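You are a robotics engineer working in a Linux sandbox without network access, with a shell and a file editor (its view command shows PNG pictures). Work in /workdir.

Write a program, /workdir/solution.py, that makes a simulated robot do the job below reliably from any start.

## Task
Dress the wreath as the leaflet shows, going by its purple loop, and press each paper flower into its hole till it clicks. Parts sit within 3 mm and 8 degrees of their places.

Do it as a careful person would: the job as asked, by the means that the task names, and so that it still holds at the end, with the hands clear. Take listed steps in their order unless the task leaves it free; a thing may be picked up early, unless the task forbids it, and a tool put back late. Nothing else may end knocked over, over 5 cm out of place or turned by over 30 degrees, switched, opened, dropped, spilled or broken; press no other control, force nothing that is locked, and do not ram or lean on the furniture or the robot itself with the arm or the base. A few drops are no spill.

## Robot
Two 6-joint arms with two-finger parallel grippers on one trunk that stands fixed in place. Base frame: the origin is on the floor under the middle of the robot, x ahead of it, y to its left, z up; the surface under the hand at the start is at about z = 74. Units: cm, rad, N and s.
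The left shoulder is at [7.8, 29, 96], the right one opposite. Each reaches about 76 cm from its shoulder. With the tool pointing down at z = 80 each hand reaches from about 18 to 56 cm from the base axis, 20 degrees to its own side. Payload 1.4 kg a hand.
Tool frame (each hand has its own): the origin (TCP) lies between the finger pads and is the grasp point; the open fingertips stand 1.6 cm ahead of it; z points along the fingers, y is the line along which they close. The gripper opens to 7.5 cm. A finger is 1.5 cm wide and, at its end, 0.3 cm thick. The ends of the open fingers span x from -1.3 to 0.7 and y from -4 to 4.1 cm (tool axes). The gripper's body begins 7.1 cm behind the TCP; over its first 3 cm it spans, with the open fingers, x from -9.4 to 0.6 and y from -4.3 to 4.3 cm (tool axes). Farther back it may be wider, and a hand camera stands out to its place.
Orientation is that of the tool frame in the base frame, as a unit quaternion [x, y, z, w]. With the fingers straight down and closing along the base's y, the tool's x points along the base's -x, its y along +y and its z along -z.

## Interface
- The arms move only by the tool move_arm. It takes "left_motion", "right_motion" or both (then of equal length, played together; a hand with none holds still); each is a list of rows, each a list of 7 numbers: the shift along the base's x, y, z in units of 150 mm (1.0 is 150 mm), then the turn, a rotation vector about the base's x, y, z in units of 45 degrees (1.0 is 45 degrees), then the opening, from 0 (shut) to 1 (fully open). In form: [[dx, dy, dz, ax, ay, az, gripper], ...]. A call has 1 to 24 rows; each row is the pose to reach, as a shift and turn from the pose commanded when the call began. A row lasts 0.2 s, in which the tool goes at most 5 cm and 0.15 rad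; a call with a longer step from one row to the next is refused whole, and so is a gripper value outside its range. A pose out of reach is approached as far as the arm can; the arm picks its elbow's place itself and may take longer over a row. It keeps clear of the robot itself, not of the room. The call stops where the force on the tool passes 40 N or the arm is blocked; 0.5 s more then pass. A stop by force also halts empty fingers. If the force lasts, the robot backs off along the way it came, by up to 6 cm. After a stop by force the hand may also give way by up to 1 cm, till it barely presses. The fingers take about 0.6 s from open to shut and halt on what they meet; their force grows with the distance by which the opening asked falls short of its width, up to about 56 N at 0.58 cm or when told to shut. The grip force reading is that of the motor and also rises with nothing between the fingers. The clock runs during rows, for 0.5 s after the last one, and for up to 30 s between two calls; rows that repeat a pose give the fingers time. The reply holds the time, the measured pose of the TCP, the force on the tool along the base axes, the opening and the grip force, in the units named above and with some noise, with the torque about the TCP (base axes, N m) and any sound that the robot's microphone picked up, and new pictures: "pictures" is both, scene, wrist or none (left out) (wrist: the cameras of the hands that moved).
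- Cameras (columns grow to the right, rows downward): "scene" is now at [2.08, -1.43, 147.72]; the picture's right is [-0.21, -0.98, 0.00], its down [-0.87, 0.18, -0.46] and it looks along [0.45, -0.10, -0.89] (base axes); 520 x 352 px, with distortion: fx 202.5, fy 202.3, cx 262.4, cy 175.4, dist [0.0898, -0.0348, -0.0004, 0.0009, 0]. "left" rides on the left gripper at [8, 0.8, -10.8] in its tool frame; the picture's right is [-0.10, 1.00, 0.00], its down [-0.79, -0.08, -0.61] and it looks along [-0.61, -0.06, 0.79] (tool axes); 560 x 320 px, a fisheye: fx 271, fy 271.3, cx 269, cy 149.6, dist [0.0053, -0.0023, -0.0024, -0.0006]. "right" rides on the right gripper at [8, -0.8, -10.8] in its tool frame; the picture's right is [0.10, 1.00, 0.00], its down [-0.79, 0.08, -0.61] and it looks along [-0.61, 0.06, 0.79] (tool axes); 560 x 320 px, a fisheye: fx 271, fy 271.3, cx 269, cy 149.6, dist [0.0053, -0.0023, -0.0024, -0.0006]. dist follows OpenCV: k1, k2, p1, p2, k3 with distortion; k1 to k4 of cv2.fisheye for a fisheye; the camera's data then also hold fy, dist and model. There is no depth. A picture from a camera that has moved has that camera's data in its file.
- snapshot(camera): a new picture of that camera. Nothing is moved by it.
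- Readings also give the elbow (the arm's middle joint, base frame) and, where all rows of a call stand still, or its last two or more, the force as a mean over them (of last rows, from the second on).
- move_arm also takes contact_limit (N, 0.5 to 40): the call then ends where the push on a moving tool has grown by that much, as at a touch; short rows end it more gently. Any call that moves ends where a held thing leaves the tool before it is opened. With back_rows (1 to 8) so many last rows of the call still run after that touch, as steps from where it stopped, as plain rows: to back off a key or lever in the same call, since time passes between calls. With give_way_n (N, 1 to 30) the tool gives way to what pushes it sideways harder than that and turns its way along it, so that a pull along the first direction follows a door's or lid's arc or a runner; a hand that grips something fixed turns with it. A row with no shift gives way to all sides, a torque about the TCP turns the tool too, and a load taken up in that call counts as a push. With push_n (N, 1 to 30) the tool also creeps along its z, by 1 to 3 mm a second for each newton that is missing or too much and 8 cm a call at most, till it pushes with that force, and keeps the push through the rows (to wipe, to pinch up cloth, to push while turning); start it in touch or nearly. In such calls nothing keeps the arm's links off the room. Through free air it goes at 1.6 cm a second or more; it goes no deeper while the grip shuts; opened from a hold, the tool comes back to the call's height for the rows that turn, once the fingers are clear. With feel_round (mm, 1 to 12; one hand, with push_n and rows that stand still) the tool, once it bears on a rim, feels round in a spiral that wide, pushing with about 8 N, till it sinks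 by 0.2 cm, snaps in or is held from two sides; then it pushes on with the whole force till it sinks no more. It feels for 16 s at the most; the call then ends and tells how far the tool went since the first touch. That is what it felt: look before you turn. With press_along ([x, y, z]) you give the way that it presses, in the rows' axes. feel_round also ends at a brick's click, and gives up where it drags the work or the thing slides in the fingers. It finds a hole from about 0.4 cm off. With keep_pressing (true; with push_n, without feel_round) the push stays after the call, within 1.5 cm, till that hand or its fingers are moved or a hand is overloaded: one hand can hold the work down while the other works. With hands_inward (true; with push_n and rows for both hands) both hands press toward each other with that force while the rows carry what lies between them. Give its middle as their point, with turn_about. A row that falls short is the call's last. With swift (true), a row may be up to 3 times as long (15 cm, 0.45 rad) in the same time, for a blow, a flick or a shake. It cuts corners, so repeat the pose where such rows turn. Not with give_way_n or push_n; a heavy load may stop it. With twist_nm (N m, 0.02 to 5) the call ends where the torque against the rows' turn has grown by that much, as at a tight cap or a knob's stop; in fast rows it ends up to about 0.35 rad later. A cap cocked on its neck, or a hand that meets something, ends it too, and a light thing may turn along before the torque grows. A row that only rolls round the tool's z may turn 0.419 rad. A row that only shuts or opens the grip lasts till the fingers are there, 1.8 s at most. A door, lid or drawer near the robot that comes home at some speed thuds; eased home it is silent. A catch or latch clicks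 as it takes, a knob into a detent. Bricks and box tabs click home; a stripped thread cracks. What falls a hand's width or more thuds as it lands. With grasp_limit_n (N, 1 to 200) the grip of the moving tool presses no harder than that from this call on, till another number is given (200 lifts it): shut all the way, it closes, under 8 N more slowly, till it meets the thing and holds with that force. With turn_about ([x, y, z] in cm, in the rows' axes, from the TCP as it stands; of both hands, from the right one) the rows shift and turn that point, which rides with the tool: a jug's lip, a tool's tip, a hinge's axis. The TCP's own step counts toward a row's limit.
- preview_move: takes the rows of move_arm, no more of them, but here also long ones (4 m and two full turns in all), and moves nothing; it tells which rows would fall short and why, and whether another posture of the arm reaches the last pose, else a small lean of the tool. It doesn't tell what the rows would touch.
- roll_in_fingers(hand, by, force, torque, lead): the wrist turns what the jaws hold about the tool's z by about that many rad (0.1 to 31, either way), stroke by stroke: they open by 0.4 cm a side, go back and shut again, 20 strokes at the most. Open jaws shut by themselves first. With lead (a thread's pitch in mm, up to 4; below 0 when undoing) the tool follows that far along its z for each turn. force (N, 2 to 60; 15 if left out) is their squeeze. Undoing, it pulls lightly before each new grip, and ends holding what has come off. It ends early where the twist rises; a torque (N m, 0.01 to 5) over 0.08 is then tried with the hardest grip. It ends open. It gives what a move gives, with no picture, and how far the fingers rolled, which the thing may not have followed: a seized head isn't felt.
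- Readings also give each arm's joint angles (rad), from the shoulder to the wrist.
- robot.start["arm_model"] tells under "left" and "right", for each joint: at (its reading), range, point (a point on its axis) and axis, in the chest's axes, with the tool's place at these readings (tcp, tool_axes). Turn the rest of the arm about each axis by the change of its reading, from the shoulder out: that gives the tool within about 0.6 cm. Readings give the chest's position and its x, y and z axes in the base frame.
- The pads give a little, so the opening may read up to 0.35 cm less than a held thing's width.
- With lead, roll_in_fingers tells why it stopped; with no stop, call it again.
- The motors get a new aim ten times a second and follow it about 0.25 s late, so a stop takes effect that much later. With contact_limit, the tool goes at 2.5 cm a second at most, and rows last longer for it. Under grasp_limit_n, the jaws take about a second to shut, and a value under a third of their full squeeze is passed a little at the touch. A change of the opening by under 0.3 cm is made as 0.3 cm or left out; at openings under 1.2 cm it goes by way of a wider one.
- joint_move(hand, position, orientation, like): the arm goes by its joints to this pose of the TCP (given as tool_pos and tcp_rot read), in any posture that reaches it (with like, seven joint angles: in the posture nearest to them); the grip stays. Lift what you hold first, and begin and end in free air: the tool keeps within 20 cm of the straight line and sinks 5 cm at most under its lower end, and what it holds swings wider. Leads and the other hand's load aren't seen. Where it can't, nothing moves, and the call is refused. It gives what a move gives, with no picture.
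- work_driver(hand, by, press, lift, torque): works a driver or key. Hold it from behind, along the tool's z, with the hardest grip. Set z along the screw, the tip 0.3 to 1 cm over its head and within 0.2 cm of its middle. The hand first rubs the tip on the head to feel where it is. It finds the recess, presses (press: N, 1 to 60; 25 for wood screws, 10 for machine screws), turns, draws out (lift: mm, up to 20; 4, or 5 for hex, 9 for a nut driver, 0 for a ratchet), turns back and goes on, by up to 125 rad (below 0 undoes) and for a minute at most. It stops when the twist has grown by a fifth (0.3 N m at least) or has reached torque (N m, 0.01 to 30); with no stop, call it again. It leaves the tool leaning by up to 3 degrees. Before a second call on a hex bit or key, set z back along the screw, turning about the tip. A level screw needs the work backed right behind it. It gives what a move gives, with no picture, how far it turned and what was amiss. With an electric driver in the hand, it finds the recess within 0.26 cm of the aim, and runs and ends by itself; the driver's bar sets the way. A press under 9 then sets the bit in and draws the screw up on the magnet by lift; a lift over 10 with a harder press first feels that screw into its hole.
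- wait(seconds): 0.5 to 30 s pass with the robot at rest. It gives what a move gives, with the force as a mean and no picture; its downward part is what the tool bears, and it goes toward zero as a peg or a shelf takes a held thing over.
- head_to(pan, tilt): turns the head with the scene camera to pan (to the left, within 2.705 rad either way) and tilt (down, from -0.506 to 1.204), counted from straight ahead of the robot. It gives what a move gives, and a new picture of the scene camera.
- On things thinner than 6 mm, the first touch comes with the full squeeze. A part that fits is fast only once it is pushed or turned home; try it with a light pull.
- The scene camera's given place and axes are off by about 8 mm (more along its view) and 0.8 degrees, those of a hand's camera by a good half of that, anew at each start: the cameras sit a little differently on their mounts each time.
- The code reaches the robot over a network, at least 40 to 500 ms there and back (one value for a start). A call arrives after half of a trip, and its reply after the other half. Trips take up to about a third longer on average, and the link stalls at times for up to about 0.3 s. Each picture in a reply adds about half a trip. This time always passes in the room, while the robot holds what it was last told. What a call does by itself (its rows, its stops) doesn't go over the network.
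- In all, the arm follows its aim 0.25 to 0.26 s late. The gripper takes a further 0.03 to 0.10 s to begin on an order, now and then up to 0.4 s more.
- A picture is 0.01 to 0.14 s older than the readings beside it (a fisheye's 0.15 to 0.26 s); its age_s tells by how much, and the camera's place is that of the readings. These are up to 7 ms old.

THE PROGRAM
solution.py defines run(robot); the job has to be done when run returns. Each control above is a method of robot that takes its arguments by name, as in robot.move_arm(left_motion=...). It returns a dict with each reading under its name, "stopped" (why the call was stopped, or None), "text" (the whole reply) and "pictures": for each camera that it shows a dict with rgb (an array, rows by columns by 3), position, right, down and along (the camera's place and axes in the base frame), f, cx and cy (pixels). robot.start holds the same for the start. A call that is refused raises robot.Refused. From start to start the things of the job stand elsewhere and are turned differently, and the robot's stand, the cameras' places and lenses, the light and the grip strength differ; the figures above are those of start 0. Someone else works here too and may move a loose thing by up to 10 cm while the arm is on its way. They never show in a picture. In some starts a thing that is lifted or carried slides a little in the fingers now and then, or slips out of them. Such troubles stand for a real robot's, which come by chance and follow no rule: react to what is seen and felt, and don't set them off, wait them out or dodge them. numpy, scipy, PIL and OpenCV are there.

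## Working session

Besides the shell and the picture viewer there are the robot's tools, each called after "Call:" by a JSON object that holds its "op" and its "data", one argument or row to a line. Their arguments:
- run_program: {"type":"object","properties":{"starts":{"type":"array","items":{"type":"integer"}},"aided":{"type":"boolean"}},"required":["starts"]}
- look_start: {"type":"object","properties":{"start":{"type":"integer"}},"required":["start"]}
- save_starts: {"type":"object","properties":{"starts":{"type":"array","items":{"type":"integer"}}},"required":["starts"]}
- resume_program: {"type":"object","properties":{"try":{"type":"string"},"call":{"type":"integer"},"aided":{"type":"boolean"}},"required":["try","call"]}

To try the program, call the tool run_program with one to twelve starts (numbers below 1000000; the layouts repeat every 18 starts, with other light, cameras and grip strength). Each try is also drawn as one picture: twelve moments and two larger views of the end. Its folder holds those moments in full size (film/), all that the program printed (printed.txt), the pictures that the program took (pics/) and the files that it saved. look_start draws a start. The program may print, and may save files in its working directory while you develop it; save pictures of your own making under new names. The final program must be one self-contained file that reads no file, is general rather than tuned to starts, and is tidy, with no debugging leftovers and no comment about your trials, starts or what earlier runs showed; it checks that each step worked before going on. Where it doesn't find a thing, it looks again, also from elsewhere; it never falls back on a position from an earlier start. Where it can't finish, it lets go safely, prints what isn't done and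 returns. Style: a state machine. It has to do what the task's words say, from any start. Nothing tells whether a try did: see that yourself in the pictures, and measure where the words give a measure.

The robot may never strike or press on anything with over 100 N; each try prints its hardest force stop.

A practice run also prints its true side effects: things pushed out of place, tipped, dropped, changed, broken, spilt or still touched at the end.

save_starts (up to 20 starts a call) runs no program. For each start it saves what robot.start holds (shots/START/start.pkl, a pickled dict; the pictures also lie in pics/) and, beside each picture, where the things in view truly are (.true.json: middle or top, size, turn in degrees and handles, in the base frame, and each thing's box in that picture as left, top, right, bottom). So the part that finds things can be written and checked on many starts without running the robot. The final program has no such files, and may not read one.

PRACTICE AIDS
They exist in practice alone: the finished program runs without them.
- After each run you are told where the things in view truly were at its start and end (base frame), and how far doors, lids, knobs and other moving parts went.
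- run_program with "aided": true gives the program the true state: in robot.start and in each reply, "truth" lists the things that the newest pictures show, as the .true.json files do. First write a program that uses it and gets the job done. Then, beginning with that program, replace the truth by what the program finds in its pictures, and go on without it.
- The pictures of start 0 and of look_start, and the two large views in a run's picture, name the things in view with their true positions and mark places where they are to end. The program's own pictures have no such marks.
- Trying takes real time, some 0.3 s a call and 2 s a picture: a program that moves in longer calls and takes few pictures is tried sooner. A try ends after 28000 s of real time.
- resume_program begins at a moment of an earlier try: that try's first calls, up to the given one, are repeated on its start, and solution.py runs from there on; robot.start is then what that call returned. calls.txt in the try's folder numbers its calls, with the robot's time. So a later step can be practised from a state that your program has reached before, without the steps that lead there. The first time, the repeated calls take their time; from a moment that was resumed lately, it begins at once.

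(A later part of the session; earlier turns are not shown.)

```bash
cd /workdir; wc -l src/*.py dev/*.py; cat src/p1_geometry.py src/p2_camera.py
```

```text
   201 src/p1_geometry.py
   125 src/p2_camera.py
   199 src/p3_arm.py
    91 src/p4_wreath.py
   119 src/p5_flowers.py
   162 src/p6_survey.py
   224 src/p7_world.py
   235 src/p8_plan.py
   407 src/p9_job.py
    48 dev/base0.py
    96 dev/base1.py
    22 dev/e1.py
     3 dev/e10.py
    11 dev/e11.py
    17 dev/e2.py
    24 dev/e3.py
    30 dev/e4.py
    26 dev/e5.py
    52 dev/e6.py
    69 dev/e7.py
    45 dev/e8.py
    58 dev/e9.py
    60 dev/exp.py
    28 dev/kin0.py
    25 dev/log.py
    44 dev/vis0.py
   123 dev/watch.py
  2544 total
import functools
import itertools
import re
from collections import namedtuple
from dataclasses import dataclass

import numpy as np
import cv2
from scipy.optimize import least_squares
from scipy.spatial.transform import Rotation

SIDES = ("left", "right")
UP = np.array([0.0, 0.0, 1.0])
RANDOM = np.random.default_rng(0)

# Sizes of the work, in cm.
TABLE_Z = 74.0
PLATE_TOP = 87.3
RING_TOP = TABLE_Z + 1.9
RING_RADIUS = 10.8
HOLES = 15
EYELET_WIDTH = 1.3
PEG = 1.4
BOARD_TOP = TABLE_Z + 2.2
BOARD_HALF = np.array([13.5, 6.0])
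BOARD_PITCH = 7.5

# Profiles are rows of height over the peg's tip and radius.
PEG_PROFILE = np.array([[0, 0.12], [0.15, 0.21], [0.35, 0.27], [1.0, 0.27]])
COLLAR_PROFILE = np.array([[1.47, 0.59], [1.75, 0.6]])
CALYX_PROFILE = np.array([[PEG, 0.45], [2.4, 0.93]])

# A kind of flower: its bloom as seen, the height and width of the bloom's widest ring, its whole height,
# and the tilts at which it lies on its peg and on its side.
Kind = namedtuple("Kind", "bloom waist width height lying sideways")
ROSE = Kind(np.array([[2.24, 0.94], [3.33, 1.72], [3.92, 1.75], [4.53, 0.72]]), 3.6, 3.8, 4.7, 1.1, 1.76)
KINDS = {"red": ROSE, "white": ROSE,
         "pink": Kind(np.array([[2.53, 1.32], [3.03, 2.08], [3.88, 2.28], [4.9, 0.95]]), 3.5, 4.7, 5.0, 0.98, 1.9),
         "blue": Kind(np.array([[2.48, 1.49], [3.46, 2.17], [4.3, 2.04], [5.1, 1.03]]), 3.6, 4.5, 5.2, 0.98, 1.9),
         "yellow": Kind(np.array([[2.32, 1.57], [2.5, 1.72], [3.35, 1.46], [4.15, 0.76]]), 3.15, 3.8, 4.4, 0.91, 1.99)}

# Colours as their shares of red and blue, once the table's wood has been brought to WOOD.
WOOD = np.array([153.0, 125.0, 86.0])
TINTS = {"pink": (0.45, 0.33), "blue": (0.22, 0.45), "yellow": (0.50, 0.08), "red": (0.63, 0.20),
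         "white": (0.335, 0.325), "purple": (0.33, 0.44), "green": (0.31, 0.21),
         "wood": (0.425, 0.235), "shade": (0.49, 0.18)}

FINGERTIPS = np.array([[0.3, -3.9, 1.65], [0.3, 3.9, 1.65]])  # in the tool frame, fully open


# ---------------------------------------------------------------- geometry

def rot(axis, angle):
    """Rotation matrices about a coordinate axis (0, 1 or 2)."""
    angle = np.asarray(angle, float)
    i, j = (axis + 1) % 3, (axis + 2) % 3
    R = np.zeros(angle.shape + (3, 3))
    R[..., axis, axis] = 1
    R[..., i, i] = R[..., j, j] = np.cos(angle)
    R[..., j, i] = np.sin(angle)
    R[..., i, j] = -np.sin(angle)
    return R


def turn(vector):
    return Rotation.from_rotvec(vector).as_matrix()


def apply(R, v):
    return (R @ np.asarray(v, float)[..., None])[..., 0]


def norm(v):
    return np.linalg.norm(v, axis=-1)


def unit(v):
    return v / np.maximum(norm(v), 1e-9)[..., None]


def wrap(angle):
    return (angle + np.pi) % (2 * np.pi) - np.pi


def bearing(v):
    return np.arctan2(v[..., 1], v[..., 0])


def grid(*axes):
    return [a.ravel() for a in np.meshgrid(*axes, indexing="ij")]


def lifted(xy, z):
    return np.concatenate([xy, np.broadcast_to(np.asarray(z, float)[..., None], xy.shape[:-1] + (1,))], -1)


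def placed(pose, xy):
    """Points of a flat thing, for poses given as x, y and yaw."""
    return pose[..., None, :2] + xy @ rot(2, -pose[..., 2])[..., :2, :2]


def circle(radii, count):
    radius, angle = grid(radii, np.arange(count) * 2 * np.pi / count)
    return np.c_[radius * np.cos(angle), radius * np.sin(angle)]


def search(cost, low, high, count=1500):
    """The cheapest parameters between two bounds, and their cost. The cost takes a row for each candidate."""
    low, high = np.array(low, float), np.array(high, float)
    x = RANDOM.uniform(low, high, (count, len(low)))
    for spread, kept in ((0.08, 30), (0.04, 15), (0.015, 8), (0.005, 4), (0.002, 2)):
        best = x[np.argsort(cost(x))[:kept]]
        x = np.repeat(best, 40, 0)
        x = np.vstack([best, np.clip(x + spread * (high - low) * RANDOM.normal(size=x.shape), low, high)])
    costs = cost(x)
    return x[costs.argmin()], costs.min()


def stance(heading, lean):
    """Tool axes with a level closing line. The fingers lean toward the heading; the camera trails."""
    return rot(2, heading) @ rot(1, np.pi - np.asarray(lean))


def hand_parts(opening):
    """Corners of the two fingers and of the palm, in the tool frame."""
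    finger = np.array([[0.8, 0, 1.7], [0.8, 0.3, 1.7], [-0.5, 0, 1.7], [-0.5, 0.3, 1.7], [0.8, 1.7, -4], [0.8, 1.9, -7],
                       [0.8, 0, -7], [-7, 0, -5.5], [-7, 1.7, -5.5]]) + [0, opening / 2, 0]
    return [finger, finger * [1, -1, 1], np.stack(grid([-9.4, 0.8], [-5.5, 0, 5.5], [-11, -6.1]), -1)]


class Chain:
    """Closed-form kinematics of one arm, for arrays of poses.

    The six angles are: heading, shoulder, elbow and wrist pitch, wrist swing, roll."""

    USED = [0, 1, 3, 4, 5, 6]

    def __init__(self, start, side):
        model = start["arm_model"][side]
        chest, axes = np.array(start["chest position"]), np.array(start["chest axes"]).T
        point = np.array(model["point"])[self.USED] @ axes.T + chest
        axis = np.array(model["axis"])[self.USED] @ axes.T
        R = Rotation.from_matrix(axes @ np.array(model["tool_axes"]).T).as_matrix()
        wrist = point[5] + axis[5] * ((point[4] - point[5]) @ axis[5])
        self.base = np.r_[point[0, :2], point[1, 2]]
        self.offset = norm(point[1] - self.base)
        self.tool = R.T @ (axes @ np.array(model["tcp"]) + chest - wrist)
        heading = bearing(wrist - self.base)
        plane = rot(2, heading)
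        links = np.diff(np.vstack([point[1:4], wrist]), axis=0) @ plane
        self.lengths = np.hypot(links[:, 0], links[:, 2])
        upper, fore, _ = np.arctan2(links[:, 0], links[:, 2])
        pitch, swing, roll = self._wrist_angles(plane.T @ R)
        at = np.array([heading, upper, fore - upper, pitch - fore, swing, roll])
        own_axes = np.array([UP] + [plane[:, 1]] * 3 + [(plane @ rot(1, pitch))[:, 0], R[:, 2]])
        self.sign = np.sign((own_axes * axis).sum(1))
        self.zero = at - self.sign * np.array(model["at"])[self.USED]
        self.limits = np.sort(np.array(model["range"])[self.USED] * self.sign[:, None] + self.zero[:, None])
        self.limits[2, 0] = 0.15  # a straight elbow is singular

    @staticmethod
    def _wrist_angles(M):
        return (np.arctan2(M[..., 0, 2], M[..., 2, 2]) % (2 * np.pi),
                -np.arcsin(np.clip(M[..., 1, 2], -1, 1)), np.arctan2(M[..., 1, 0], M[..., 1, 1]))

    def angles(self, readings):
        return np.array(readings)[self.USED] * self.sign + self.zero

    def joints(self, a):
        """Places of the elbow, the wrist's pitch joint and the wrist's centre."""
        pitch = np.cumsum(a[..., 1:4], -1)
        r = self.offset + np.cumsum(self.lengths * np.sin(pitch), -1)
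        z = np.cumsum(self.lengths * np.cos(pitch), -1)
        return self.base + np.stack([r * np.cos(a[..., :1]), r * np.sin(a[..., :1]), z], -1)

    def forward(self, a):
        R = rot(2, a[..., 0]) @ rot(1, a[..., 1:4].sum(-1)) @ rot(0, a[..., 4]) @ rot(2, a[..., 5])
        return self.joints(a)[..., 2, :] + R @ self.tool, R

    def inverse(self, p, R):
        w = p - R @ self.tool - self.base
        heading = bearing(w)
        pitch, swing, roll = self._wrist_angles(rot(2, -heading) @ R)
        l1, l2, l3 = self.lengths
        r = norm(w[..., :2]) - self.offset - l3 * np.sin(pitch)
        z = w[..., 2] - l3 * np.cos(pitch)
        elbow = np.arccos(np.clip((r * r + z * z - l1 * l1 - l2 * l2) / (2 * l1 * l2), -1, 1))
        upper = np.arctan2(r, z) - np.arctan2(l2 * np.sin(elbow), l1 + l2 * np.cos(elbow))
        return np.stack([heading, upper, elbow, pitch - upper - elbow, swing, roll], -1)

    def room(self, a):
        """Angle left to the nearest joint limit; negative out of reach."""
        return np.minimum(a - self.limits[:, 0], self.limits[:, 1] - a).min(-1)

    def load(self, a):
        """Rough gravity torques (N m) on the joints."""
        s = np.sin(np.cumsum(a[..., 1:4], -1))
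        wrist = 1.1 * s[..., 2] + 0.5 * s[..., 2] * np.cos(a[..., 4])
        elbow = wrist + 4.8 * s[..., 1]
        none = np.zeros_like(wrist)
        return np.stack([none, elbow + 8.1 * s[..., 0], elbow, wrist, none, none], -1)


# ---------------------------------------------------------------- pictures

def balance(rgb):
    """Scale the channels so that the table's wood has one colour in every picture."""
    sample = rgb[::3, ::3].reshape(-1, 3) + 0.5
    red, blue = sample[:, 0] / sample[:, 1], sample[:, 2] / sample[:, 1]
    wood = (red > 1.08) & (red < 1.6) & (blue > 0.48) & (blue < 0.8) & (sample[:, 1] > 40)
    if wood.sum() < 200:
        return rgb.astype(np.float32)
    seen = np.array([np.median(red[wood]), 1, np.median(blue[wood])]) * np.median(sample[wood, 1])
    return (rgb * WOOD / seen).astype(np.float32)


def tints(rgb):
    """How much each pixel belongs to each named colour."""
    rgb = cv2.GaussianBlur(rgb, (0, 0), 0.6)
    total = rgb.sum(-1) + 15
    chroma = (rgb[..., ::2] + 5) / total[..., None]
    off = chroma[..., None, :] - np.array(list(TINTS.values()), np.float32)
    far = (off * off).sum(-1) + off.sum(-1) ** 2
    share = np.exp((far.min(-1, keepdims=True) - far) / 0.004)
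    shares = dict(zip(TINTS, np.moveaxis(share / share.sum(-1, keepdims=True), -1, 0)))
    dark = np.clip((290 - total) / 80, 0, 1)
    straw = np.clip((0.21 - chroma[..., 1]) / 0.025, 0, 1) * np.clip((0.46 - chroma[..., 0]) / 0.02, 0, 1) * (1 - dark)
    wood = shares["wood"] + shares.pop("shade")
    shares.update(white=shares["white"] * np.clip((total - 130) / 120, 0, 1), calyx=shares["green"] * dark,
                  yellow=shares["yellow"] + straw * wood, wood=(1 - straw) * wood)
    return shares


def sample(image, pixels):
    flat = pixels.reshape(-1, pixels.shape[-2], 2).astype(np.float32)
    return cv2.remap(image, flat, None, cv2.INTER_LINEAR).reshape(pixels.shape[:-1] + image.shape[2:])


class View:
    """A picture with its lens and the best known pose of its camera."""

    def __init__(self, picture, arm=None):
        self.rgb = balance(picture["rgb"])
        self.focal = np.array([picture["f"], picture["fy"]])
        self.centre = np.array([picture["cx"], picture["cy"]])
        self.dist = np.array(picture["dist"])
        self.fisheye = picture["model"] == "fisheye"
        self.position = np.array(picture["position"], float)
        self.axes = np.array([picture["right"], picture["down"], picture["along"]], float).T
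        self.arm = arm
        if arm:
            self.angles, self.heading, self.opening = arm.angles, arm.heading.copy(), arm.opening
            self.place()

    def place(self):
        self.position, self.axes = self.arm.camera(self.angles, self.heading)

    def tints(self):
        return tints(self.rgb)

    def clear(self):
        """1 where the picture shows the room, 0 where the camera's own hand may be."""
        mask = np.ones(self.rgb.shape[:2], np.float32)
        if self.arm:
            place, axes = self.arm.camera_mount()
            for part in hand_parts(self.opening):
                hull = cv2.convexHull(self.pixels((part - place) @ axes).astype(np.int32))
                cv2.fillConvexPoly(mask, hull, 0)
        return cv2.erode(mask, np.ones((7, 7)))

    def _distort(self, xy):
        r2, k = (xy * xy).sum(-1, keepdims=True), self.dist
        if self.fisheye:
            return xy * (1 + r2 * (k[0] + r2 * (k[1] + r2 * (k[2] + r2 * k[3]))))
        return xy * (1 + r2 * (k[0] + r2 * k[1])) + 2 * xy * (xy @ k[[3, 2]])[..., None] + r2 * k[[3, 2]]

    def pixels(self, v):
        """Pixels of points given in the camera's axes."""
        if self.fisheye:
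            r = np.maximum(norm(v[..., :2]), 1e-9)
            xy = v[..., :2] * (np.minimum(np.arctan2(r, v[..., 2]), 1.6) / r)[..., None]
        else:
            xy = np.clip(v[..., :2] / np.maximum(v[..., 2:], 1e-3), -1.5, 1.5)
        return self._distort(xy) * self.focal + self.centre

    def project(self, points):
        return self.pixels((points - self.position) @ self.axes)

    def rays(self, pixels):
        """Unit rays through pixels, in the base frame."""
        seen = (np.asarray(pixels, float) - self.centre) / self.focal
        xy = seen.copy()
        for _ in range(8):
            xy += seen - self._distort(xy)
        r = norm(xy)[..., None]
        v = np.concatenate([xy * np.sinc(r / np.pi), np.cos(r)] if self.fisheye else [xy, np.ones_like(r)], -1)
        return unit(v) @ self.axes.T

    def on_level(self, pixels, z):
        d = self.rays(pixels)
        return self.position + d * (z - self.position[2]) / np.minimum(d[..., 2:], -0.02)

    def inside(self, pixels, margin=0):
        size = np.array(self.rgb.shape[1::-1])
        return ((pixels >= margin) & (pixels < size - 1 - margin)).all(-1)


def find_eyelets(view):
    """Pixels of the round brass islands in the wreath's green."""
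    zoom = 3
    r, g, b = cv2.split(cv2.resize(cv2.GaussianBlur(view.rgb, (0, 0), 0.5), None, fx=zoom, fy=zoom, interpolation=cv2.INTER_CUBIC))
    green = (g - r > 0.05 * (g + r + 10)) & (g > 1.15 * b)
    count, labels, stats, centres = cv2.connectedComponentsWithStats((~green).astype(np.uint8), connectivity=4)
    found = []
    for i in range(1, count):
        x, y, w, h, area = stats[i]
        if not 60 < area < 9000 or min(w, h) < 5 or min(x, y) == 0 or x + w == r.shape[1] or y + h == r.shape[0]:
            continue
        spread = np.sqrt(np.linalg.eigvalsh(np.cov(np.nonzero(labels[y:y + h, x:x + w] == i))))
        pixel = (centres[i] - 1) / zoom
        width = 4 * spread[1] / zoom / view.focal[0] * norm(view.on_level(pixel, RING_TOP) - view.position)
        if area > 0.95 * 4 * np.pi * spread.prod() and 0.75 < width / EYELET_WIDTH < 1.35:
            found.append(pixel)
    return np.array(found).reshape(-1, 2)
```

```bash
cd /workdir; cat src/p3_arm.py
```

```text
# ---------------------------------------------------------------- arms

class Arm:
    """One arm: calibrated kinematics, and motions that allow for the joints' friction."""

    SAG = np.radians([0, 0.04, 0.25, 0.4, 0, 0])  # per N m
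    PLAY = np.radians([0.12, 0.03, 0, 0, 0.1, 0.09])
    # Spread of what calibration finds: joint zeros, camera shift, camera turn, elbow sag, shift of the whole arm.
    SPREAD = np.r_[0.01, 0.007, 0.012, 0.05, 0.04, 0.04, [0.5] * 3, [0.01] * 3, 0.0012, [2.0] * 3]
    STIFFNESS = np.array([80, 80, 80, 10, 10, 10.0])  # N m per rad
    FULL_OPENING = 7.5

    def __init__(self, link, side):
        self.link, self.side = link, side
        self.chain = Chain(link.state, side)
        self.sense = 1 if side == "left" else -1
        self.errors = np.zeros(len(self.SPREAD))
        self.heading = np.zeros(6)  # the way in which each joint last moved
        self.landing = np.array([0, 0, 0, 0.017, 0.013, 0])  # how far short of their command the wrist joints stop
        self.failures = []  # angles at which something went wrong
        self.angles = self.command = self.chain.angles(self.reading("joint angles"))
        self.grip = min(1.0, self.opening / self.FULL_OPENING)
        p, R = self.chain.forward(self.angles)
        view = View(link.state["pictures"][side])
        self.mount = R.T @ (view.position - p), Rotation.from_matrix(R.T @ view.axes).as_matrix()

    def reading(self, name):
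        return self.link.state[f"{self.side}_{name}"]

    @property
    def opening(self):
        return self.reading("opening")

    def update(self):
        angles = self.chain.angles(self.reading("joint angles"))
        self.heading += np.clip((angles - self.angles) / 0.003, -2, 2) * (np.abs(angles - self.angles) > 0.0015)
        self.heading, self.angles = np.clip(self.heading, -1, 1), angles

    # True poses from read angles, and back.

    def _deviation(self, a, heading, errors):
        sag = self.SAG + np.array([0, 0, errors[12], 0, 0, 0])
        return errors[:6] + sag * (self.chain.load(a) - [0, 8, 5, 0, 0, 0]) - self.PLAY * heading

    def pose(self, a=None, heading=0.0, errors=None):
        if a is None:
            a, heading = self.angles, self.heading
        errors = self.errors if errors is None else errors
        p, R = self.chain.forward(a + self._deviation(a, heading, errors))
        return p + errors[13:], R

    def solve(self, p, R):
        a = self.chain.inverse(p - self.errors[13:], R)
        return a - self._deviation(a, 0.0, self.errors)

    def camera_mount(self, errors=None):
        errors = self.errors if errors is None else errors
        return self.mount[0] + errors[6:9], turn(errors[9:12]) @ self.mount[1]

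    def camera(self, a, heading=0.0, errors=None):
        p, R = self.pose(a, heading, errors)
        place, axes = self.camera_mount(errors)
        return p + R @ place, R @ axes

    # Motions.

    def _lead(self, a, way):
        """How far the command has to be ahead of joints that move this way."""
        load = self.chain.load(a)[1]
        friction = np.array([0.006, 0.005 + 0.0022 * abs(load), 0.017, 0.015, 0.014, 0.012])
        return friction * way - [0, 0.0007 * load - 0.003, 0.004, 0, 0, 0]

    def send(self, commands, rest=0, **options):
        """Play commanded joint angles as rows. False where the robot cut the motion short."""
        rows = [self.command]
        for a in commands:
            a = np.clip(a, self.chain.limits[:, 0] + 0.01, self.chain.limits[:, 1] - 0.01)
            p, R = self.chain.forward(np.linspace(rows[-1], a, 9))
            size = max(norm(np.diff(p, axis=0)).max() / 4.6,
                       Rotation.from_matrix(R[1:] @ R[:-1].transpose(0, 2, 1)).magnitude().max() / 0.14)
            rows.extend(np.linspace(rows[-1], a, max(1, int(np.ceil(8 * size))) + 1)[1:])
        rows = np.array(rows[1:] + rows[-1:] * rest)
        for part in np.array_split(rows, -(-len(rows) // 24)):
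            p0, R0 = self.chain.forward(self.command)
            p, R = self.chain.forward(part)
            motion = np.c_[(p - p0) / 15, Rotation.from_matrix(R @ R0.T).as_rotvec() / (np.pi / 4),
                           np.full(len(p), self.grip)]
            reply = self.link.call("move_arm", **{f"{self.side}_motion": motion.tolist()}, **options)
            self.command = part[-1]
            if reply["stopped"] or "out of reach" in reply["text"]:
                self.resume()
                return False
        return True

    def resume(self):
        """Give the robot an absolute pose, so that the commanded one is known again."""
        p, R = self.chain.forward(self.angles)
        self.command = self.angles
        self.link.call("joint_move", hand=self.side, position=p.tolist(), orientation=Rotation.from_matrix(R).as_quat().tolist())

    def follow(self, path, rest=0, **options):
        """Lead the joints through these angles, one row each."""
        path = np.vstack([self.angles, path])
        way, commands = np.zeros(6), []
        for i in range(1, len(path)):
            ahead = path[min(i + 2, len(path) - 1)] - path[max(0, min(i - 1, len(path) - 4))]
            way = np.where(np.abs(ahead) > 0.001, np.sign(ahead), way)
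            if i == 1:
                commands.append(path[0] + self._lead(path[0], way))
            commands.append(path[i] + self._lead(path[i], way))
        return self.send(commands, rest, **options)

    def go(self, a, via=(), rest=0):
        """Through joint space, at full speed but for the last bit."""
        last = a - (via[-1] if len(via) else self.angles)
        return self.follow([*via, a - last * min(0.3, 0.03 / max(np.abs(last).max(), 1e-6)), a], rest)

    def line(self, p, R=None, step=1.0, rest=0, **options):
        """Move the tool along a straight line, by this much a row."""
        p0, R0 = self.pose(self.angles)
        R = R0 if R is None else R
        swing = Rotation.from_matrix(R @ R0.T).as_rotvec()
        t = np.linspace(0, 1, 2 + int(max(norm(p - p0), 20 * norm(swing)) / step))[1:, None]
        path = self.solve(p0 + t * (p - p0), turn(t * swing) @ R0)
        return self.chain.room(path).min() > -0.05 and self.follow(path, rest, **options)

    def reach(self, p, R):
        """A line to a pose, made good where friction leaves the tool off it. Gives the distance left."""
        if self.line(p, R, rest=2):
            for extra in (0.2, 0.7):
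                miss = p - self.pose()[0]
                if norm(miss) > 0.4:
                    self.line(p + extra * miss, R, rest=2)
            J = self.jacobian(np.zeros(3))[:, 3:5]
            change = np.linalg.pinv(J) @ (p - self.pose()[0])
            if 0.15 < norm(J @ change) < 1:
                self.follow([self.angles + np.r_[0, 0, 0, change, 0]], rest=2)
        return norm(p - self.pose()[0])

    def jacobian(self, point):
        """How a point of the tool moves with each joint, in cm per rad."""
        p, R = self.pose()
        moved = self.pose(self.angles + 1e-4 * np.eye(6), self.heading)
        return (moved[0] + moved[1] @ point - p - R @ point).T / 1e-4

    def land(self, change, tolerance, tries=7):
        """Turn the two wrist joints exactly. They stick, so each try backs off and comes in anew."""
        goal = self.angles + change - self.PLAY * (self.heading - 1)
        bias = self.landing
        for _ in range(tries):
            off = np.abs(goal - self.angles) > tolerance
            off[[0, 1, 2, 5]] = False
            if not off.any():
                break
            rest = self.angles + self._lead(self.angles, 0)
            aim = np.where(off, goal + bias, rest)
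            self.send([aim - 0.05 * off, aim - 0.05 * off, aim - 0.02 * off, aim - 0.008 * off, aim], rest=1)
            bias += 0.4 * off * np.clip(goal - self.angles, -0.008, 0.008)
        return goal - self.angles

    def dip(self, angle, rest=0):
        """Turn the shoulder alone."""
        way = np.sign(angle) * np.eye(6)[1]
        return self.send(self.angles + self._lead(self.angles, way) + np.outer(np.linspace(0, abs(angle), 5), way), rest)

    def press(self, point, forces, rest=0):
        """Command the joints so far ahead that a point of the tool, which cannot move, pushes with these forces."""
        J = self.jacobian(point) / 100
        return self.send([self.angles + force @ J / self.STIFFNESS for force in forces], rest)

    def set_grip(self, opening, rest=3, **options):
        self.grip = float(np.clip(opening / self.FULL_OPENING, 0, 1))
        return self.send([self.command], rest, **options)

    def look(self):
        return View(self.link.call("snapshot", camera=self.side)["pictures"][self.side], self)


class Link:
    """The robot's controls, with its latest readings and what it has heard."""

    def __init__(self, robot):
        self.robot, self.state = robot, robot.start
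        self.clicks = 0
        self.arms = {side: Arm(self, side) for side in SIDES}

    def call(self, control, **arguments):
        try:
            reply = getattr(self.robot, control)(**arguments)
        except self.robot.Refused as refusal:
            return {"stopped": f"refused: {refusal}"}
        if "clock" in reply:
            self.state = reply
            self.clicks += bool(re.search(r"heard:.*(snap|click)", reply["text"]))
            for arm in self.arms.values():
                arm.update()
        return reply
```

```bash
cd /workdir; cat src/p4_wreath.py src/p5_flowers.py src/p6_survey.py
```

```text
# ---------------------------------------------------------------- wreath and calibration

PITCH = 2 * np.pi / HOLES


def hole_places(ring):
    """The holes, clockwise from the loop, of a ring given as x, y and the loop's bearing."""
    a = ring[2] - PITCH * (np.arange(HOLES) + 0.5)
    return np.c_[ring[0] + RING_RADIUS * np.cos(a), ring[1] + RING_RADIUS * np.sin(a), np.full(HOLES, RING_TOP)]


def number_eyelets(view, loop):
    """Pixels and numbers of the eyelets in a view of most of the ring, wherever that lies."""
    pixels = find_eyelets(view)
    if len(pixels) < 7:
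        return None
    P = view.on_level(pixels, RING_TOP)[:, :2]
    trios = P[np.array(list(itertools.combinations(range(len(P)), 3)))]
    chords = trios[:, 1:] - trios[:, :1]
    centres = trios[:, 0] + apply(np.linalg.pinv(chords), (chords ** 2).sum(-1) / 2)
    radii = norm(centres - trios[:, 0])
    misses = np.abs(norm(P - centres[:, None]) - radii[:, None])
    best = np.argmin(np.minimum(misses, 0.7).sum(1) + 99 * (np.abs(radii / RING_RADIUS - 1) > 0.2))
    near = misses[best] < 0.9
    pixels, steps = pixels[near], (loop - bearing(P[near] - centres[best])) / PITCH - 0.5
    phase = np.angle(np.exp(2j * np.pi * steps).sum()) / (2 * np.pi)
    numbers = np.round(steps - phase).astype(int) % HOLES
    ring = np.r_[centres[best], loop - phase * PITCH]
    while len(numbers) >= 7:
        holes = hole_places(ring)[numbers] - view.position
        fit = least_squares(lambda x: (view.pixels((holes - x[:3]) @ turn(x[3:]) @ view.axes) - pixels).ravel(),
                            np.zeros(6), loss="soft_l1", f_scale=0.5)
        errors = norm(fit.fun.reshape(-1, 2))
        if errors.max() < 0.8:
            return pixels, numbers, ring
        pixels, numbers = np.delete(pixels, errors.argmax(), 0), np.delete(numbers, errors.argmax())
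    return None


def find_fingertips(views):
    """Pixels of the two open fingertips: what stays grey while the background changes."""
    arm, view, zoom = views[0].arm, views[0], 4
    place, axes = arm.mount
    stack = np.array([v.rgb for v in views], np.float32)
    warmth = np.median((stack.max(-1) - stack[..., 2]) / (stack.max(-1) + 10), 0)
    tips = []
    for tip in FINGERTIPS:
        guess = view.pixels((tip - place) @ axes)
        back = unit(view.pixels((tip - [0, 0, 1.5] - place) @ axes) - guess)
        x, y = (guess - 36).astype(int)
        crop = cv2.resize(warmth[y:y + 90, x:x + 72], None, fx=zoom, fy=zoom, interpolation=cv2.INTER_CUBIC)
        _, labels, stats, _ = cv2.connectedComponentsWithStats((crop < np.percentile(crop, [5, 60]).mean()).astype(np.uint8))
        finger = (np.argwhere(labels == 1 + stats[1:, 4].argmax())[:, ::-1] - 1.5) / zoom + [x, y]
        depth = finger @ back
        end = np.sort(depth)[8]
        middle = finger[depth < end + 4].mean(0)
        tips.append(middle + back * (end - middle @ back))
    return np.array(tips)


def fit_arm(arm, sights, tips=None):
    """Fit an arm's errors to sights of the ring: (view, pixels, numbers, ring as first seen).

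    The ring may have been moved once between two of them. Gives its last pose and the misfit in pixels."""
    count = len(arm.SPREAD)
    usual = arm.chain.inverse(np.array([32.0, 20.0 * arm.sense, 92.0]), stance(0.0, 0.0))

    def misses(x, moved_at):
        errors, out = x[:count] * arm.SPREAD, []
        for i, (view, pixels, numbers, _) in enumerate(sights):
            position, axes = arm.camera(view.angles, view.heading, errors)
            ring = x[count:count + 3] + (x[count + 3:] if i < moved_at else 0)
            miss = view.pixels((hole_places(ring)[numbers] - position) @ axes) - pixels
            out.append((miss - 0.8 * miss.mean(0)).ravel() / 0.3)
        if tips is not None:
            place, axes = arm.camera_mount(errors)
            out.append((sights[0][0].pixels((FINGERTIPS - place) @ axes) - tips).ravel() / 1.5)
        out.append((arm.pose(usual, 0.0, errors)[0] - arm.chain.forward(usual)[0]) / 0.6)  # the readings' own claim
        return np.concatenate(out + [x[:count], x[count + 3:] * [0.1, 0.1, 10]])

    def fit(moved_at):
        start = np.r_[arm.errors / arm.SPREAD, sights[-1][3], 0, 0, 0]
        return least_squares(misses, start, args=(moved_at,), max_nfev=15)

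    best = fit(0)
    if np.mean(best.fun ** 2) > 1.5:
        best = min([best] + [fit(i) for i in range(1, len(sights))], key=lambda f: f.cost + 30 * f.x[-3:].any())
    arm.errors = best.x[:count] * arm.SPREAD
    return best.x[count:count + 3], np.sqrt(np.mean(best.fun ** 2))


# ---------------------------------------------------------------- flowers

def direction(tilt, azimuth):
    return np.stack([np.sin(tilt) * np.cos(azimuth), np.sin(tilt) * np.sin(azimuth), np.cos(tilt)], -1)


def lathe(profile, tip, axis, count=16):
    """Points on the circles of a profile, for one pose or an array of them."""
    side = unit(np.cross(axis, [0.8, 0.6, 0.1]))[..., None, :]
    height, angle = grid(np.arange(len(profile)), np.arange(count) * 2 * np.pi / count)
    spokes = np.cos(angle)[:, None] * side + np.sin(angle)[:, None] * np.cross(axis[..., None, :], side)
    return tip[..., None, :] + profile[height, :1] * axis[..., None, :] + profile[height, 1:] * spokes


class Glimpse:
    """The part of a view that shows one flower."""

    SPOTS = np.stack(grid(*[np.linspace(-3.2, 3.2, 33)] * 2), -1)  # cm, across the line of sight
    NORMALS = rot(2, np.arange(32) * np.pi / 16)[:, :2, 0].T

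    def __init__(self, view, colour, guess, reaches=(3.2, 2.8, 2.6, 2.6, 2.6)):
        self.kind, self.eye = KINDS[colour], view.position
        self.range = norm(guess - self.eye)
        tint = view.tints[colour] * view.clear
        for reach in reaches:
            self.ray = unit(guess - self.eye)
            self.across = np.linalg.svd(self.ray[None])[2][1:]
            pixels = view.project(guess + self.SPOTS @ self.across)
            bloom = sample(tint, pixels) ** 3 * (norm(self.SPOTS) < reach)
            guess = guess + bloom @ self.SPOTS @ self.across / (bloom.sum() + 0.1)
        self.clear = sample(view.clear, pixels)
        self.seen = np.array([sample(view.tints[name], pixels) for name in (colour, "calyx")]) * self.clear
        self.good = 30 < bloom.sum() < 500 and self.clear[norm(self.SPOTS) < 2].mean() > 0.8

    def cover(self, points):
        """The silhouette of the points' convex hull."""
        flat = self.range * ((points - self.eye) @ self.across.T) / ((points - self.eye) @ self.ray)[..., None]
        outside = (self.SPOTS @ self.NORMALS - (flat @ self.NORMALS).max(-2, keepdims=True)).max(-1)
        return 0.5 - 0.5 * np.tanh(outside / 0.2)

    def draw(self, waist, axis):
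        """Where bloom and calyx would show, for flowers in these poses."""
        tip = waist - self.kind.waist * axis
        bloom, calyx = (self.cover(lathe(profile, tip, axis)) for profile in (self.kind.bloom, CALYX_PROFILE))
        below = 0.5 + 0.5 * np.tanh(axis @ self.ray / 0.1)[..., None]
        return np.stack([bloom * (1 - calyx * below), calyx * (1 - bloom * (1 - below))], -2) * self.clear


def fit_flower(glimpses, guess):
    """The waist and axis that explain the glimpses best, how far the last one is off, and how much of the drawing is seen."""
    across = np.vstack([g.across for g in glimpses])
    sights = np.concatenate([g.across @ g.eye for g in glimpses])
    waist = np.linalg.solve(across.T @ across + 0.003 * np.eye(3), sights @ across + 0.003 * guess)
    slips = sights - across @ waist  # each view may be a little off
    seen = np.array([g.seen for g in glimpses])

    def draw(waist, axis, slips):
        return np.stack([g.draw(waist + slip @ g.across, axis) for g, slip in zip(glimpses, slips.reshape(-1, 2))], -3)

    def misses(x):
        return np.r_[(draw(x[:3], unit(x[3:6]), x[6:]) - seen).ravel(), (x[:3] - guess) / 3, 10 * (norm(x[3:6]) - 1), x[6:] / 0.15]

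    count = np.arange(150)
    axes = direction(np.arccos(1 - count / 74.5), 2.4 * count)
    costs = ((draw(waist, axes, slips) - seen) ** 2).sum((1, 2, 3))
    first = axes[costs.argmin()]
    second = axes[np.argmin(costs + 1e6 * (axes @ first > 0.8))]
    fits = [least_squares(misses, np.r_[waist, axis, slips], max_nfev=12, ftol=1e-3) for axis in (first, second)]
    x = min(fits, key=lambda fit: fit.cost).x
    drawn = draw(x[:3], unit(x[3:6]), x[6:])
    return x[:3], unit(x[3:6]), x[-2:] @ across[-2:], (drawn * seen).sum() / (drawn ** 2).sum()


def outline(pixels, spacing=1.0):
    """Evenly spaced points round a convex hull, with their outward normals."""
    hull = cv2.convexHull(pixels.astype(np.float32))[:, 0]
    hull = np.vstack([hull, hull[:1]])
    run = np.r_[0, np.cumsum(norm(np.diff(hull, axis=0)))]
    at = np.arange(0, run[-1], spacing)
    points = np.c_[np.interp(at, run, hull[:, 0]), np.interp(at, run, hull[:, 1])]
    along = unit(np.roll(points, -1, 0) - np.roll(points, 1, 0))
    return points, along[:, ::-1] * [1, -1]


def landmarks(view, tip, axis):
    """Pixels of a peg's tip and of the point of its collar's rim that is nearest to the camera."""
    toward = view.position - tip
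    rim = tip + COLLAR_PROFILE[0] @ [axis, unit(toward - (toward @ axis) * axis)]
    return view.project(np.array([tip, rim]))


def locate_peg(view, tip, axis, reach=8):
    """The landmarks of a peg near where it is expected, from the edges of collar and peg, and their strength."""
    r, g, b = cv2.split(cv2.GaussianBlur(view.rgb, (0, 0), 0.6))
    image = np.dstack([np.sqrt(r + g + b) / 5, 10 * (g - r) / (g + r + 20)])
    end, rim = landmarks(view, tip, axis)
    up = unit(rim - end)

    def edges(profile):
        points, normals = outline(view.project(lathe(profile, tip, axis)))
        lower = normals @ up < 0.3
        return points[lower], normals[lower]

    def steps(points, normals):
        return sample(image, points + normals) - sample(image, points - normals)

    points, normals = edges(COLLAR_PROFILE)
    shifts = np.stack(grid(*[np.arange(-reach, reach + 0.1, 0.5)] * 2), -1)
    shift = shifts[np.argmax(np.tanh(steps(points + shifts[:, None], normals)[..., 0]).mean(1))]
    points, normals = edges(PEG_PROFILE)
    share = np.clip((rim - points) @ up / (norm(rim - end) - 3), 0, 1)[:, None]
    across, swing, along = grid(np.arange(-1.5, 1.6, 0.5), np.arange(-3, 3.1, 0.25), np.arange(-7, 5.1, 0.25))
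    side = up[::-1] * [1, -1]
    moved = points + shift + (across[:, None, None] + swing[:, None, None] * share) * side + along[:, None, None] * share * up
    strength = np.tanh(norm(steps(moved, normals))).mean(1)
    best = np.argmax(strength - 0.01 * across ** 2 - 0.002 * swing ** 2 - 0.0005 * along ** 2)
    return np.array([end + (across[best] + swing[best]) * side + along[best] * up, rim]) + shift, strength[best]


# ---------------------------------------------------------------- the table, as seen from above

STEP = 0.25
PLAN = np.stack(np.meshgrid(np.arange(10, 100, STEP), np.arange(-90, 90, STEP), indexing="ij"), -1)


def from_above(view, image, z):
    """An image of the view, laid flat at this height."""
    return sample(image, view.project(lifted(PLAN, z)))


def on_plan(image, xy):
    return sample(image, (xy - PLAN[0, 0])[..., ::-1] / STEP)


def blur(image, cm):
    return cv2.GaussianBlur(image, (0, 0), cm / STEP)


def disc(cm):
    return cv2.getStructuringElement(cv2.MORPH_ELLIPSE, (int(cm / STEP) | 1,) * 2)


def opened(mask, cm):
    """What is left of a mask without its parts narrower than this."""
    return cv2.morphologyEx(mask.astype(np.uint8), cv2.MORPH_OPEN, disc(cm))


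def patches(mask):
    """The connected parts of a mask, largest first."""
    _, labels, stats, _ = cv2.connectedComponentsWithStats(mask.astype(np.uint8))
    return (labels == 1 + i for i in np.argsort(-stats[1:, 4]))


def peaks(image, level, reach):
    """Indices of an image's local maxima over a level, highest first."""
    found = np.argwhere((image > level) & (image >= cv2.dilate(image, disc(2 * reach))))
    return found[np.argsort(-image[tuple(found.T)])]


def find_ring(view, last=None):
    """The wreath's x, y and the bearing of its loop."""
    wood = view.tints["wood"]
    cover = blur(from_above(view, 1 - wood + view.tints["green"], RING_TOP), 0.5)
    band, bare = circle([8.5, 10.8, 13], 24), circle([3, 6, 17.5], 24)
    centre, cost = search(lambda x: (on_plan(cover, x[:, None] + bare) - on_plan(cover, x[:, None] + band)).mean(1),
                          [20, -50], [75, 50])
    radius = norm(PLAN - centre)
    purple = blur(from_above(view, view.tints["purple"], RING_TOP - 0.7), 1.0) * (np.abs(radius - 16.5) < 3)
    if cost > -0.5 or (purple.max() < 0.1 and last is None):
        return None
    if purple.max() < 0.1:
        return np.r_[centre, last[2]]
    near = norm(PLAN - PLAN[tuple(peaks(purple, 0, 1)[0])]) < 4
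    return np.r_[centre, bearing(purple[near] @ (PLAN[near] - centre))]


def read_leaflet(view, ring):
    """The colours that the leaflet shows, clockwise from its loop, or None."""
    up, y = np.meshgrid(np.arange(42, -6, -STEP), np.arange(60, -60, -STEP), indexing="ij")
    pixels = view.project(np.dstack([ring[0] + 25 + 0.35 * up, ring[1] + y, TABLE_Z + 0.94 * up]))
    r, g, b = cv2.split(blur(sample(view.rgb, pixels), 0.25) + 1)
    shares = {colour: blur(sample(view.tints[colour], pixels), 0.5) for colour in KINDS}
    leaves = cv2.morphologyEx(((g > r) & (g > 1.2 * b)).astype(np.uint8), cv2.MORPH_CLOSE, disc(4))
    for patch in itertools.islice(patches(leaves), 3):
        inside = cv2.fillConvexPoly(np.zeros(up.shape, np.float32), cv2.convexHull(np.argwhere(patch.T)), 1)
        discs = [spot[::-1] for colour in KINDS if colour != "white"
                 for spot in peaks(blur(shares[colour] * inside, 0.5), 0.3, 1.2)]
        if len(discs) < 8:
            continue
        centre, size, angle = cv2.fitEllipse(np.array(discs, np.float32))
        frame = rot(2, np.radians(angle))[:2, :2]
        shape = frame @ np.diag(size) @ frame.T / 2
        around = circle([1.3, 1.45, 1.6], 120)
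        purple = sample(blur(np.minimum(r, b) / g, 0.8), centre + around @ shape).reshape(3, -1).sum(0)
        loop = bearing(around[purple.argmax()])
        steps = (bearing((discs - np.array(centre)) @ np.linalg.inv(shape)) - loop) / PITCH - 0.5
        phase = np.exp(2j * np.pi * steps).mean()
        angles = loop + PITCH * (np.arange(HOLES) + 0.5 + np.angle(phase) / (2 * np.pi))
        spots = centre + np.c_[np.cos(angles), np.sin(angles)] @ shape
        read = np.array([sample(share, spots) for share in shares.values()])
        if phase.real > 0.4 and read.max(0).min() > 0.4:
            return [list(KINDS)[i] for i in read.argmax(0)]
    return None


def find_furnishings(view, ring):
    """Masks of the table's top and of the tall things at its back, and boxes round these.

    A box is x, y, yaw, half length, half width and top."""
    wood = from_above(view, view.tints["wood"] * (view.rgb.sum(-1) > 130), TABLE_Z) > 0.8
    wreath = norm(PLAN - ring[:2]) < 18
    top = next(patch for patch in patches(opened(wood | wreath, 3)) if patch[wreath].any())
    table = cv2.fillConvexPoly(np.zeros(top.shape, np.uint8), cv2.convexHull(np.argwhere(top.T)), 1)
    things = cv2.morphologyEx((~wood & ~wreath).astype(np.uint8), cv2.MORPH_CLOSE, disc(1.5)) * table
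    tall, boxes = np.zeros_like(table), []
    for width, height in ((15, 34), (5.3, 10)):
        for patch in patches(opened(things > tall, width)):
            if PLAN[patch][:, 0].max() > ring[0] + 35:
                centre, size, angle = cv2.minAreaRect(PLAN[patch].astype(np.float32))
                boxes.append([*centre, np.radians(angle), size[0] / 2, size[1] / 2, TABLE_Z + height])
                tall |= cv2.dilate(patch.astype(np.uint8), disc(width / 2)) & things
    return table, tall, np.array(boxes).reshape(-1, 6)


BOARD_HOLES = BOARD_PITCH * np.stack(grid([-1.5, -0.5, 0.5, 1.5], [-0.5, 0.5]), -1)


def board_marks(view):
    """Two maps at the boards' height: the redder wood that they are made of, and dark dots."""
    r, g, b = cv2.split(blur(from_above(view, view.rgb, BOARD_TOP), 0.2) + 5)
    wood = from_above(view, view.tints["wood"] * view.clear, BOARD_TOP) > 0.9
    wood = cv2.erode(wood.astype(np.float32), disc(1))
    red = np.log(r / g) - 0.45 * np.log(g / b)
    red = np.clip((red - blur(red * wood, 8) / (blur(wood, 8) + 1e-3)) / 0.05, -1, 1) * wood
    light = np.log(r + g + b)
    around = np.min([np.roll(light, shift, (0, 1)) for shift in circle([0.8 / STEP], 8).round().astype(int)], 0)
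    return blur(red, 0.3), blur(np.clip((around - light) / 0.15, 0, 1) * (blur(wood, 1) > 0.5), 0.25)


def sharpen_board(dots, board):
    """A board's pose, drawn to the holes that show."""
    def cost(x):
        return 0.01 * norm((x - board) * [1, 1, 30]) ** 2 - on_plan(dots, placed(x, BOARD_HOLES)).sum(1)

    return search(cost, board - [2, 2, 0.1], board + [2, 2, 0.1], 3000)[0]


def find_boards(view, table, known):
    """The poses of the two boards. A known pose stands unless another fits much better."""
    red, dots = board_marks(view)
    near_dots, boards = blur(cv2.dilate(dots, disc(1.5)), 0.5), []
    inner = np.stack(grid(np.linspace(-12.5, 12.5, 9), [-5, 0, 5]), -1)
    outer = np.vstack([np.stack(grid(np.linspace(-12, 12, 9), [-7, 7]), -1), np.stack(grid([-15.5, 15], [-4, 0, 4]), -1)])

    def cost(x):
        taken = sum(9 * (norm(x[:, :2] - board[:2]) < 24) for board in boards)
        return taken + sum(weight * on_plan(image, placed(x, points)).mean(1) for weight, image, points in
                           ((1, red, outer), (-1, red * table, inner), (-3, near_dots * table, BOARD_HOLES)))

    for _ in range(2):
        poses = np.array([search(cost, [20, -60, -1.6], [70, 60, 1.6], 30000)[0], *known])
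        costs = cost(poses) - 0.4 * (np.arange(len(poses)) > 0)
        if costs.min() < -0.6:
            boards.append(sharpen_board(dots, poses[costs.argmin()]))
    return boards


def find_blooms(view, allowed):
    """Strength, colour and place of every spot that looks like a bloom."""
    z, found = TABLE_Z + 2.8, []
    points = lifted(PLAN, z)
    sights = points + (view.position - points) * min(1, (PLATE_TOP - z) / (view.position[2] - z))
    clear = from_above(view, view.clear, z) * (body_distance(sights) > 0.4)
    fringe = blur(from_above(view, view.tints["purple"] + view.tints["blue"], z), 1.5)  # these mix with wood to grey
    for colour in KINDS:
        tint = (from_above(view, view.tints[colour], z) * clear).astype(np.float32)
        spot = blur(tint, 1.0) - (2.0 * blur(tint, 3.0) + fringe if colour == "white" else 0.6 * blur(tint, 3.0))
        found += [(spot[i, j], colour, lifted(PLAN[i, j], z)) for i, j in peaks(spot, 0.15, 2.2) if allowed[i, j]]
    return sorted(found, key=lambda bloom: -bloom[0])
```

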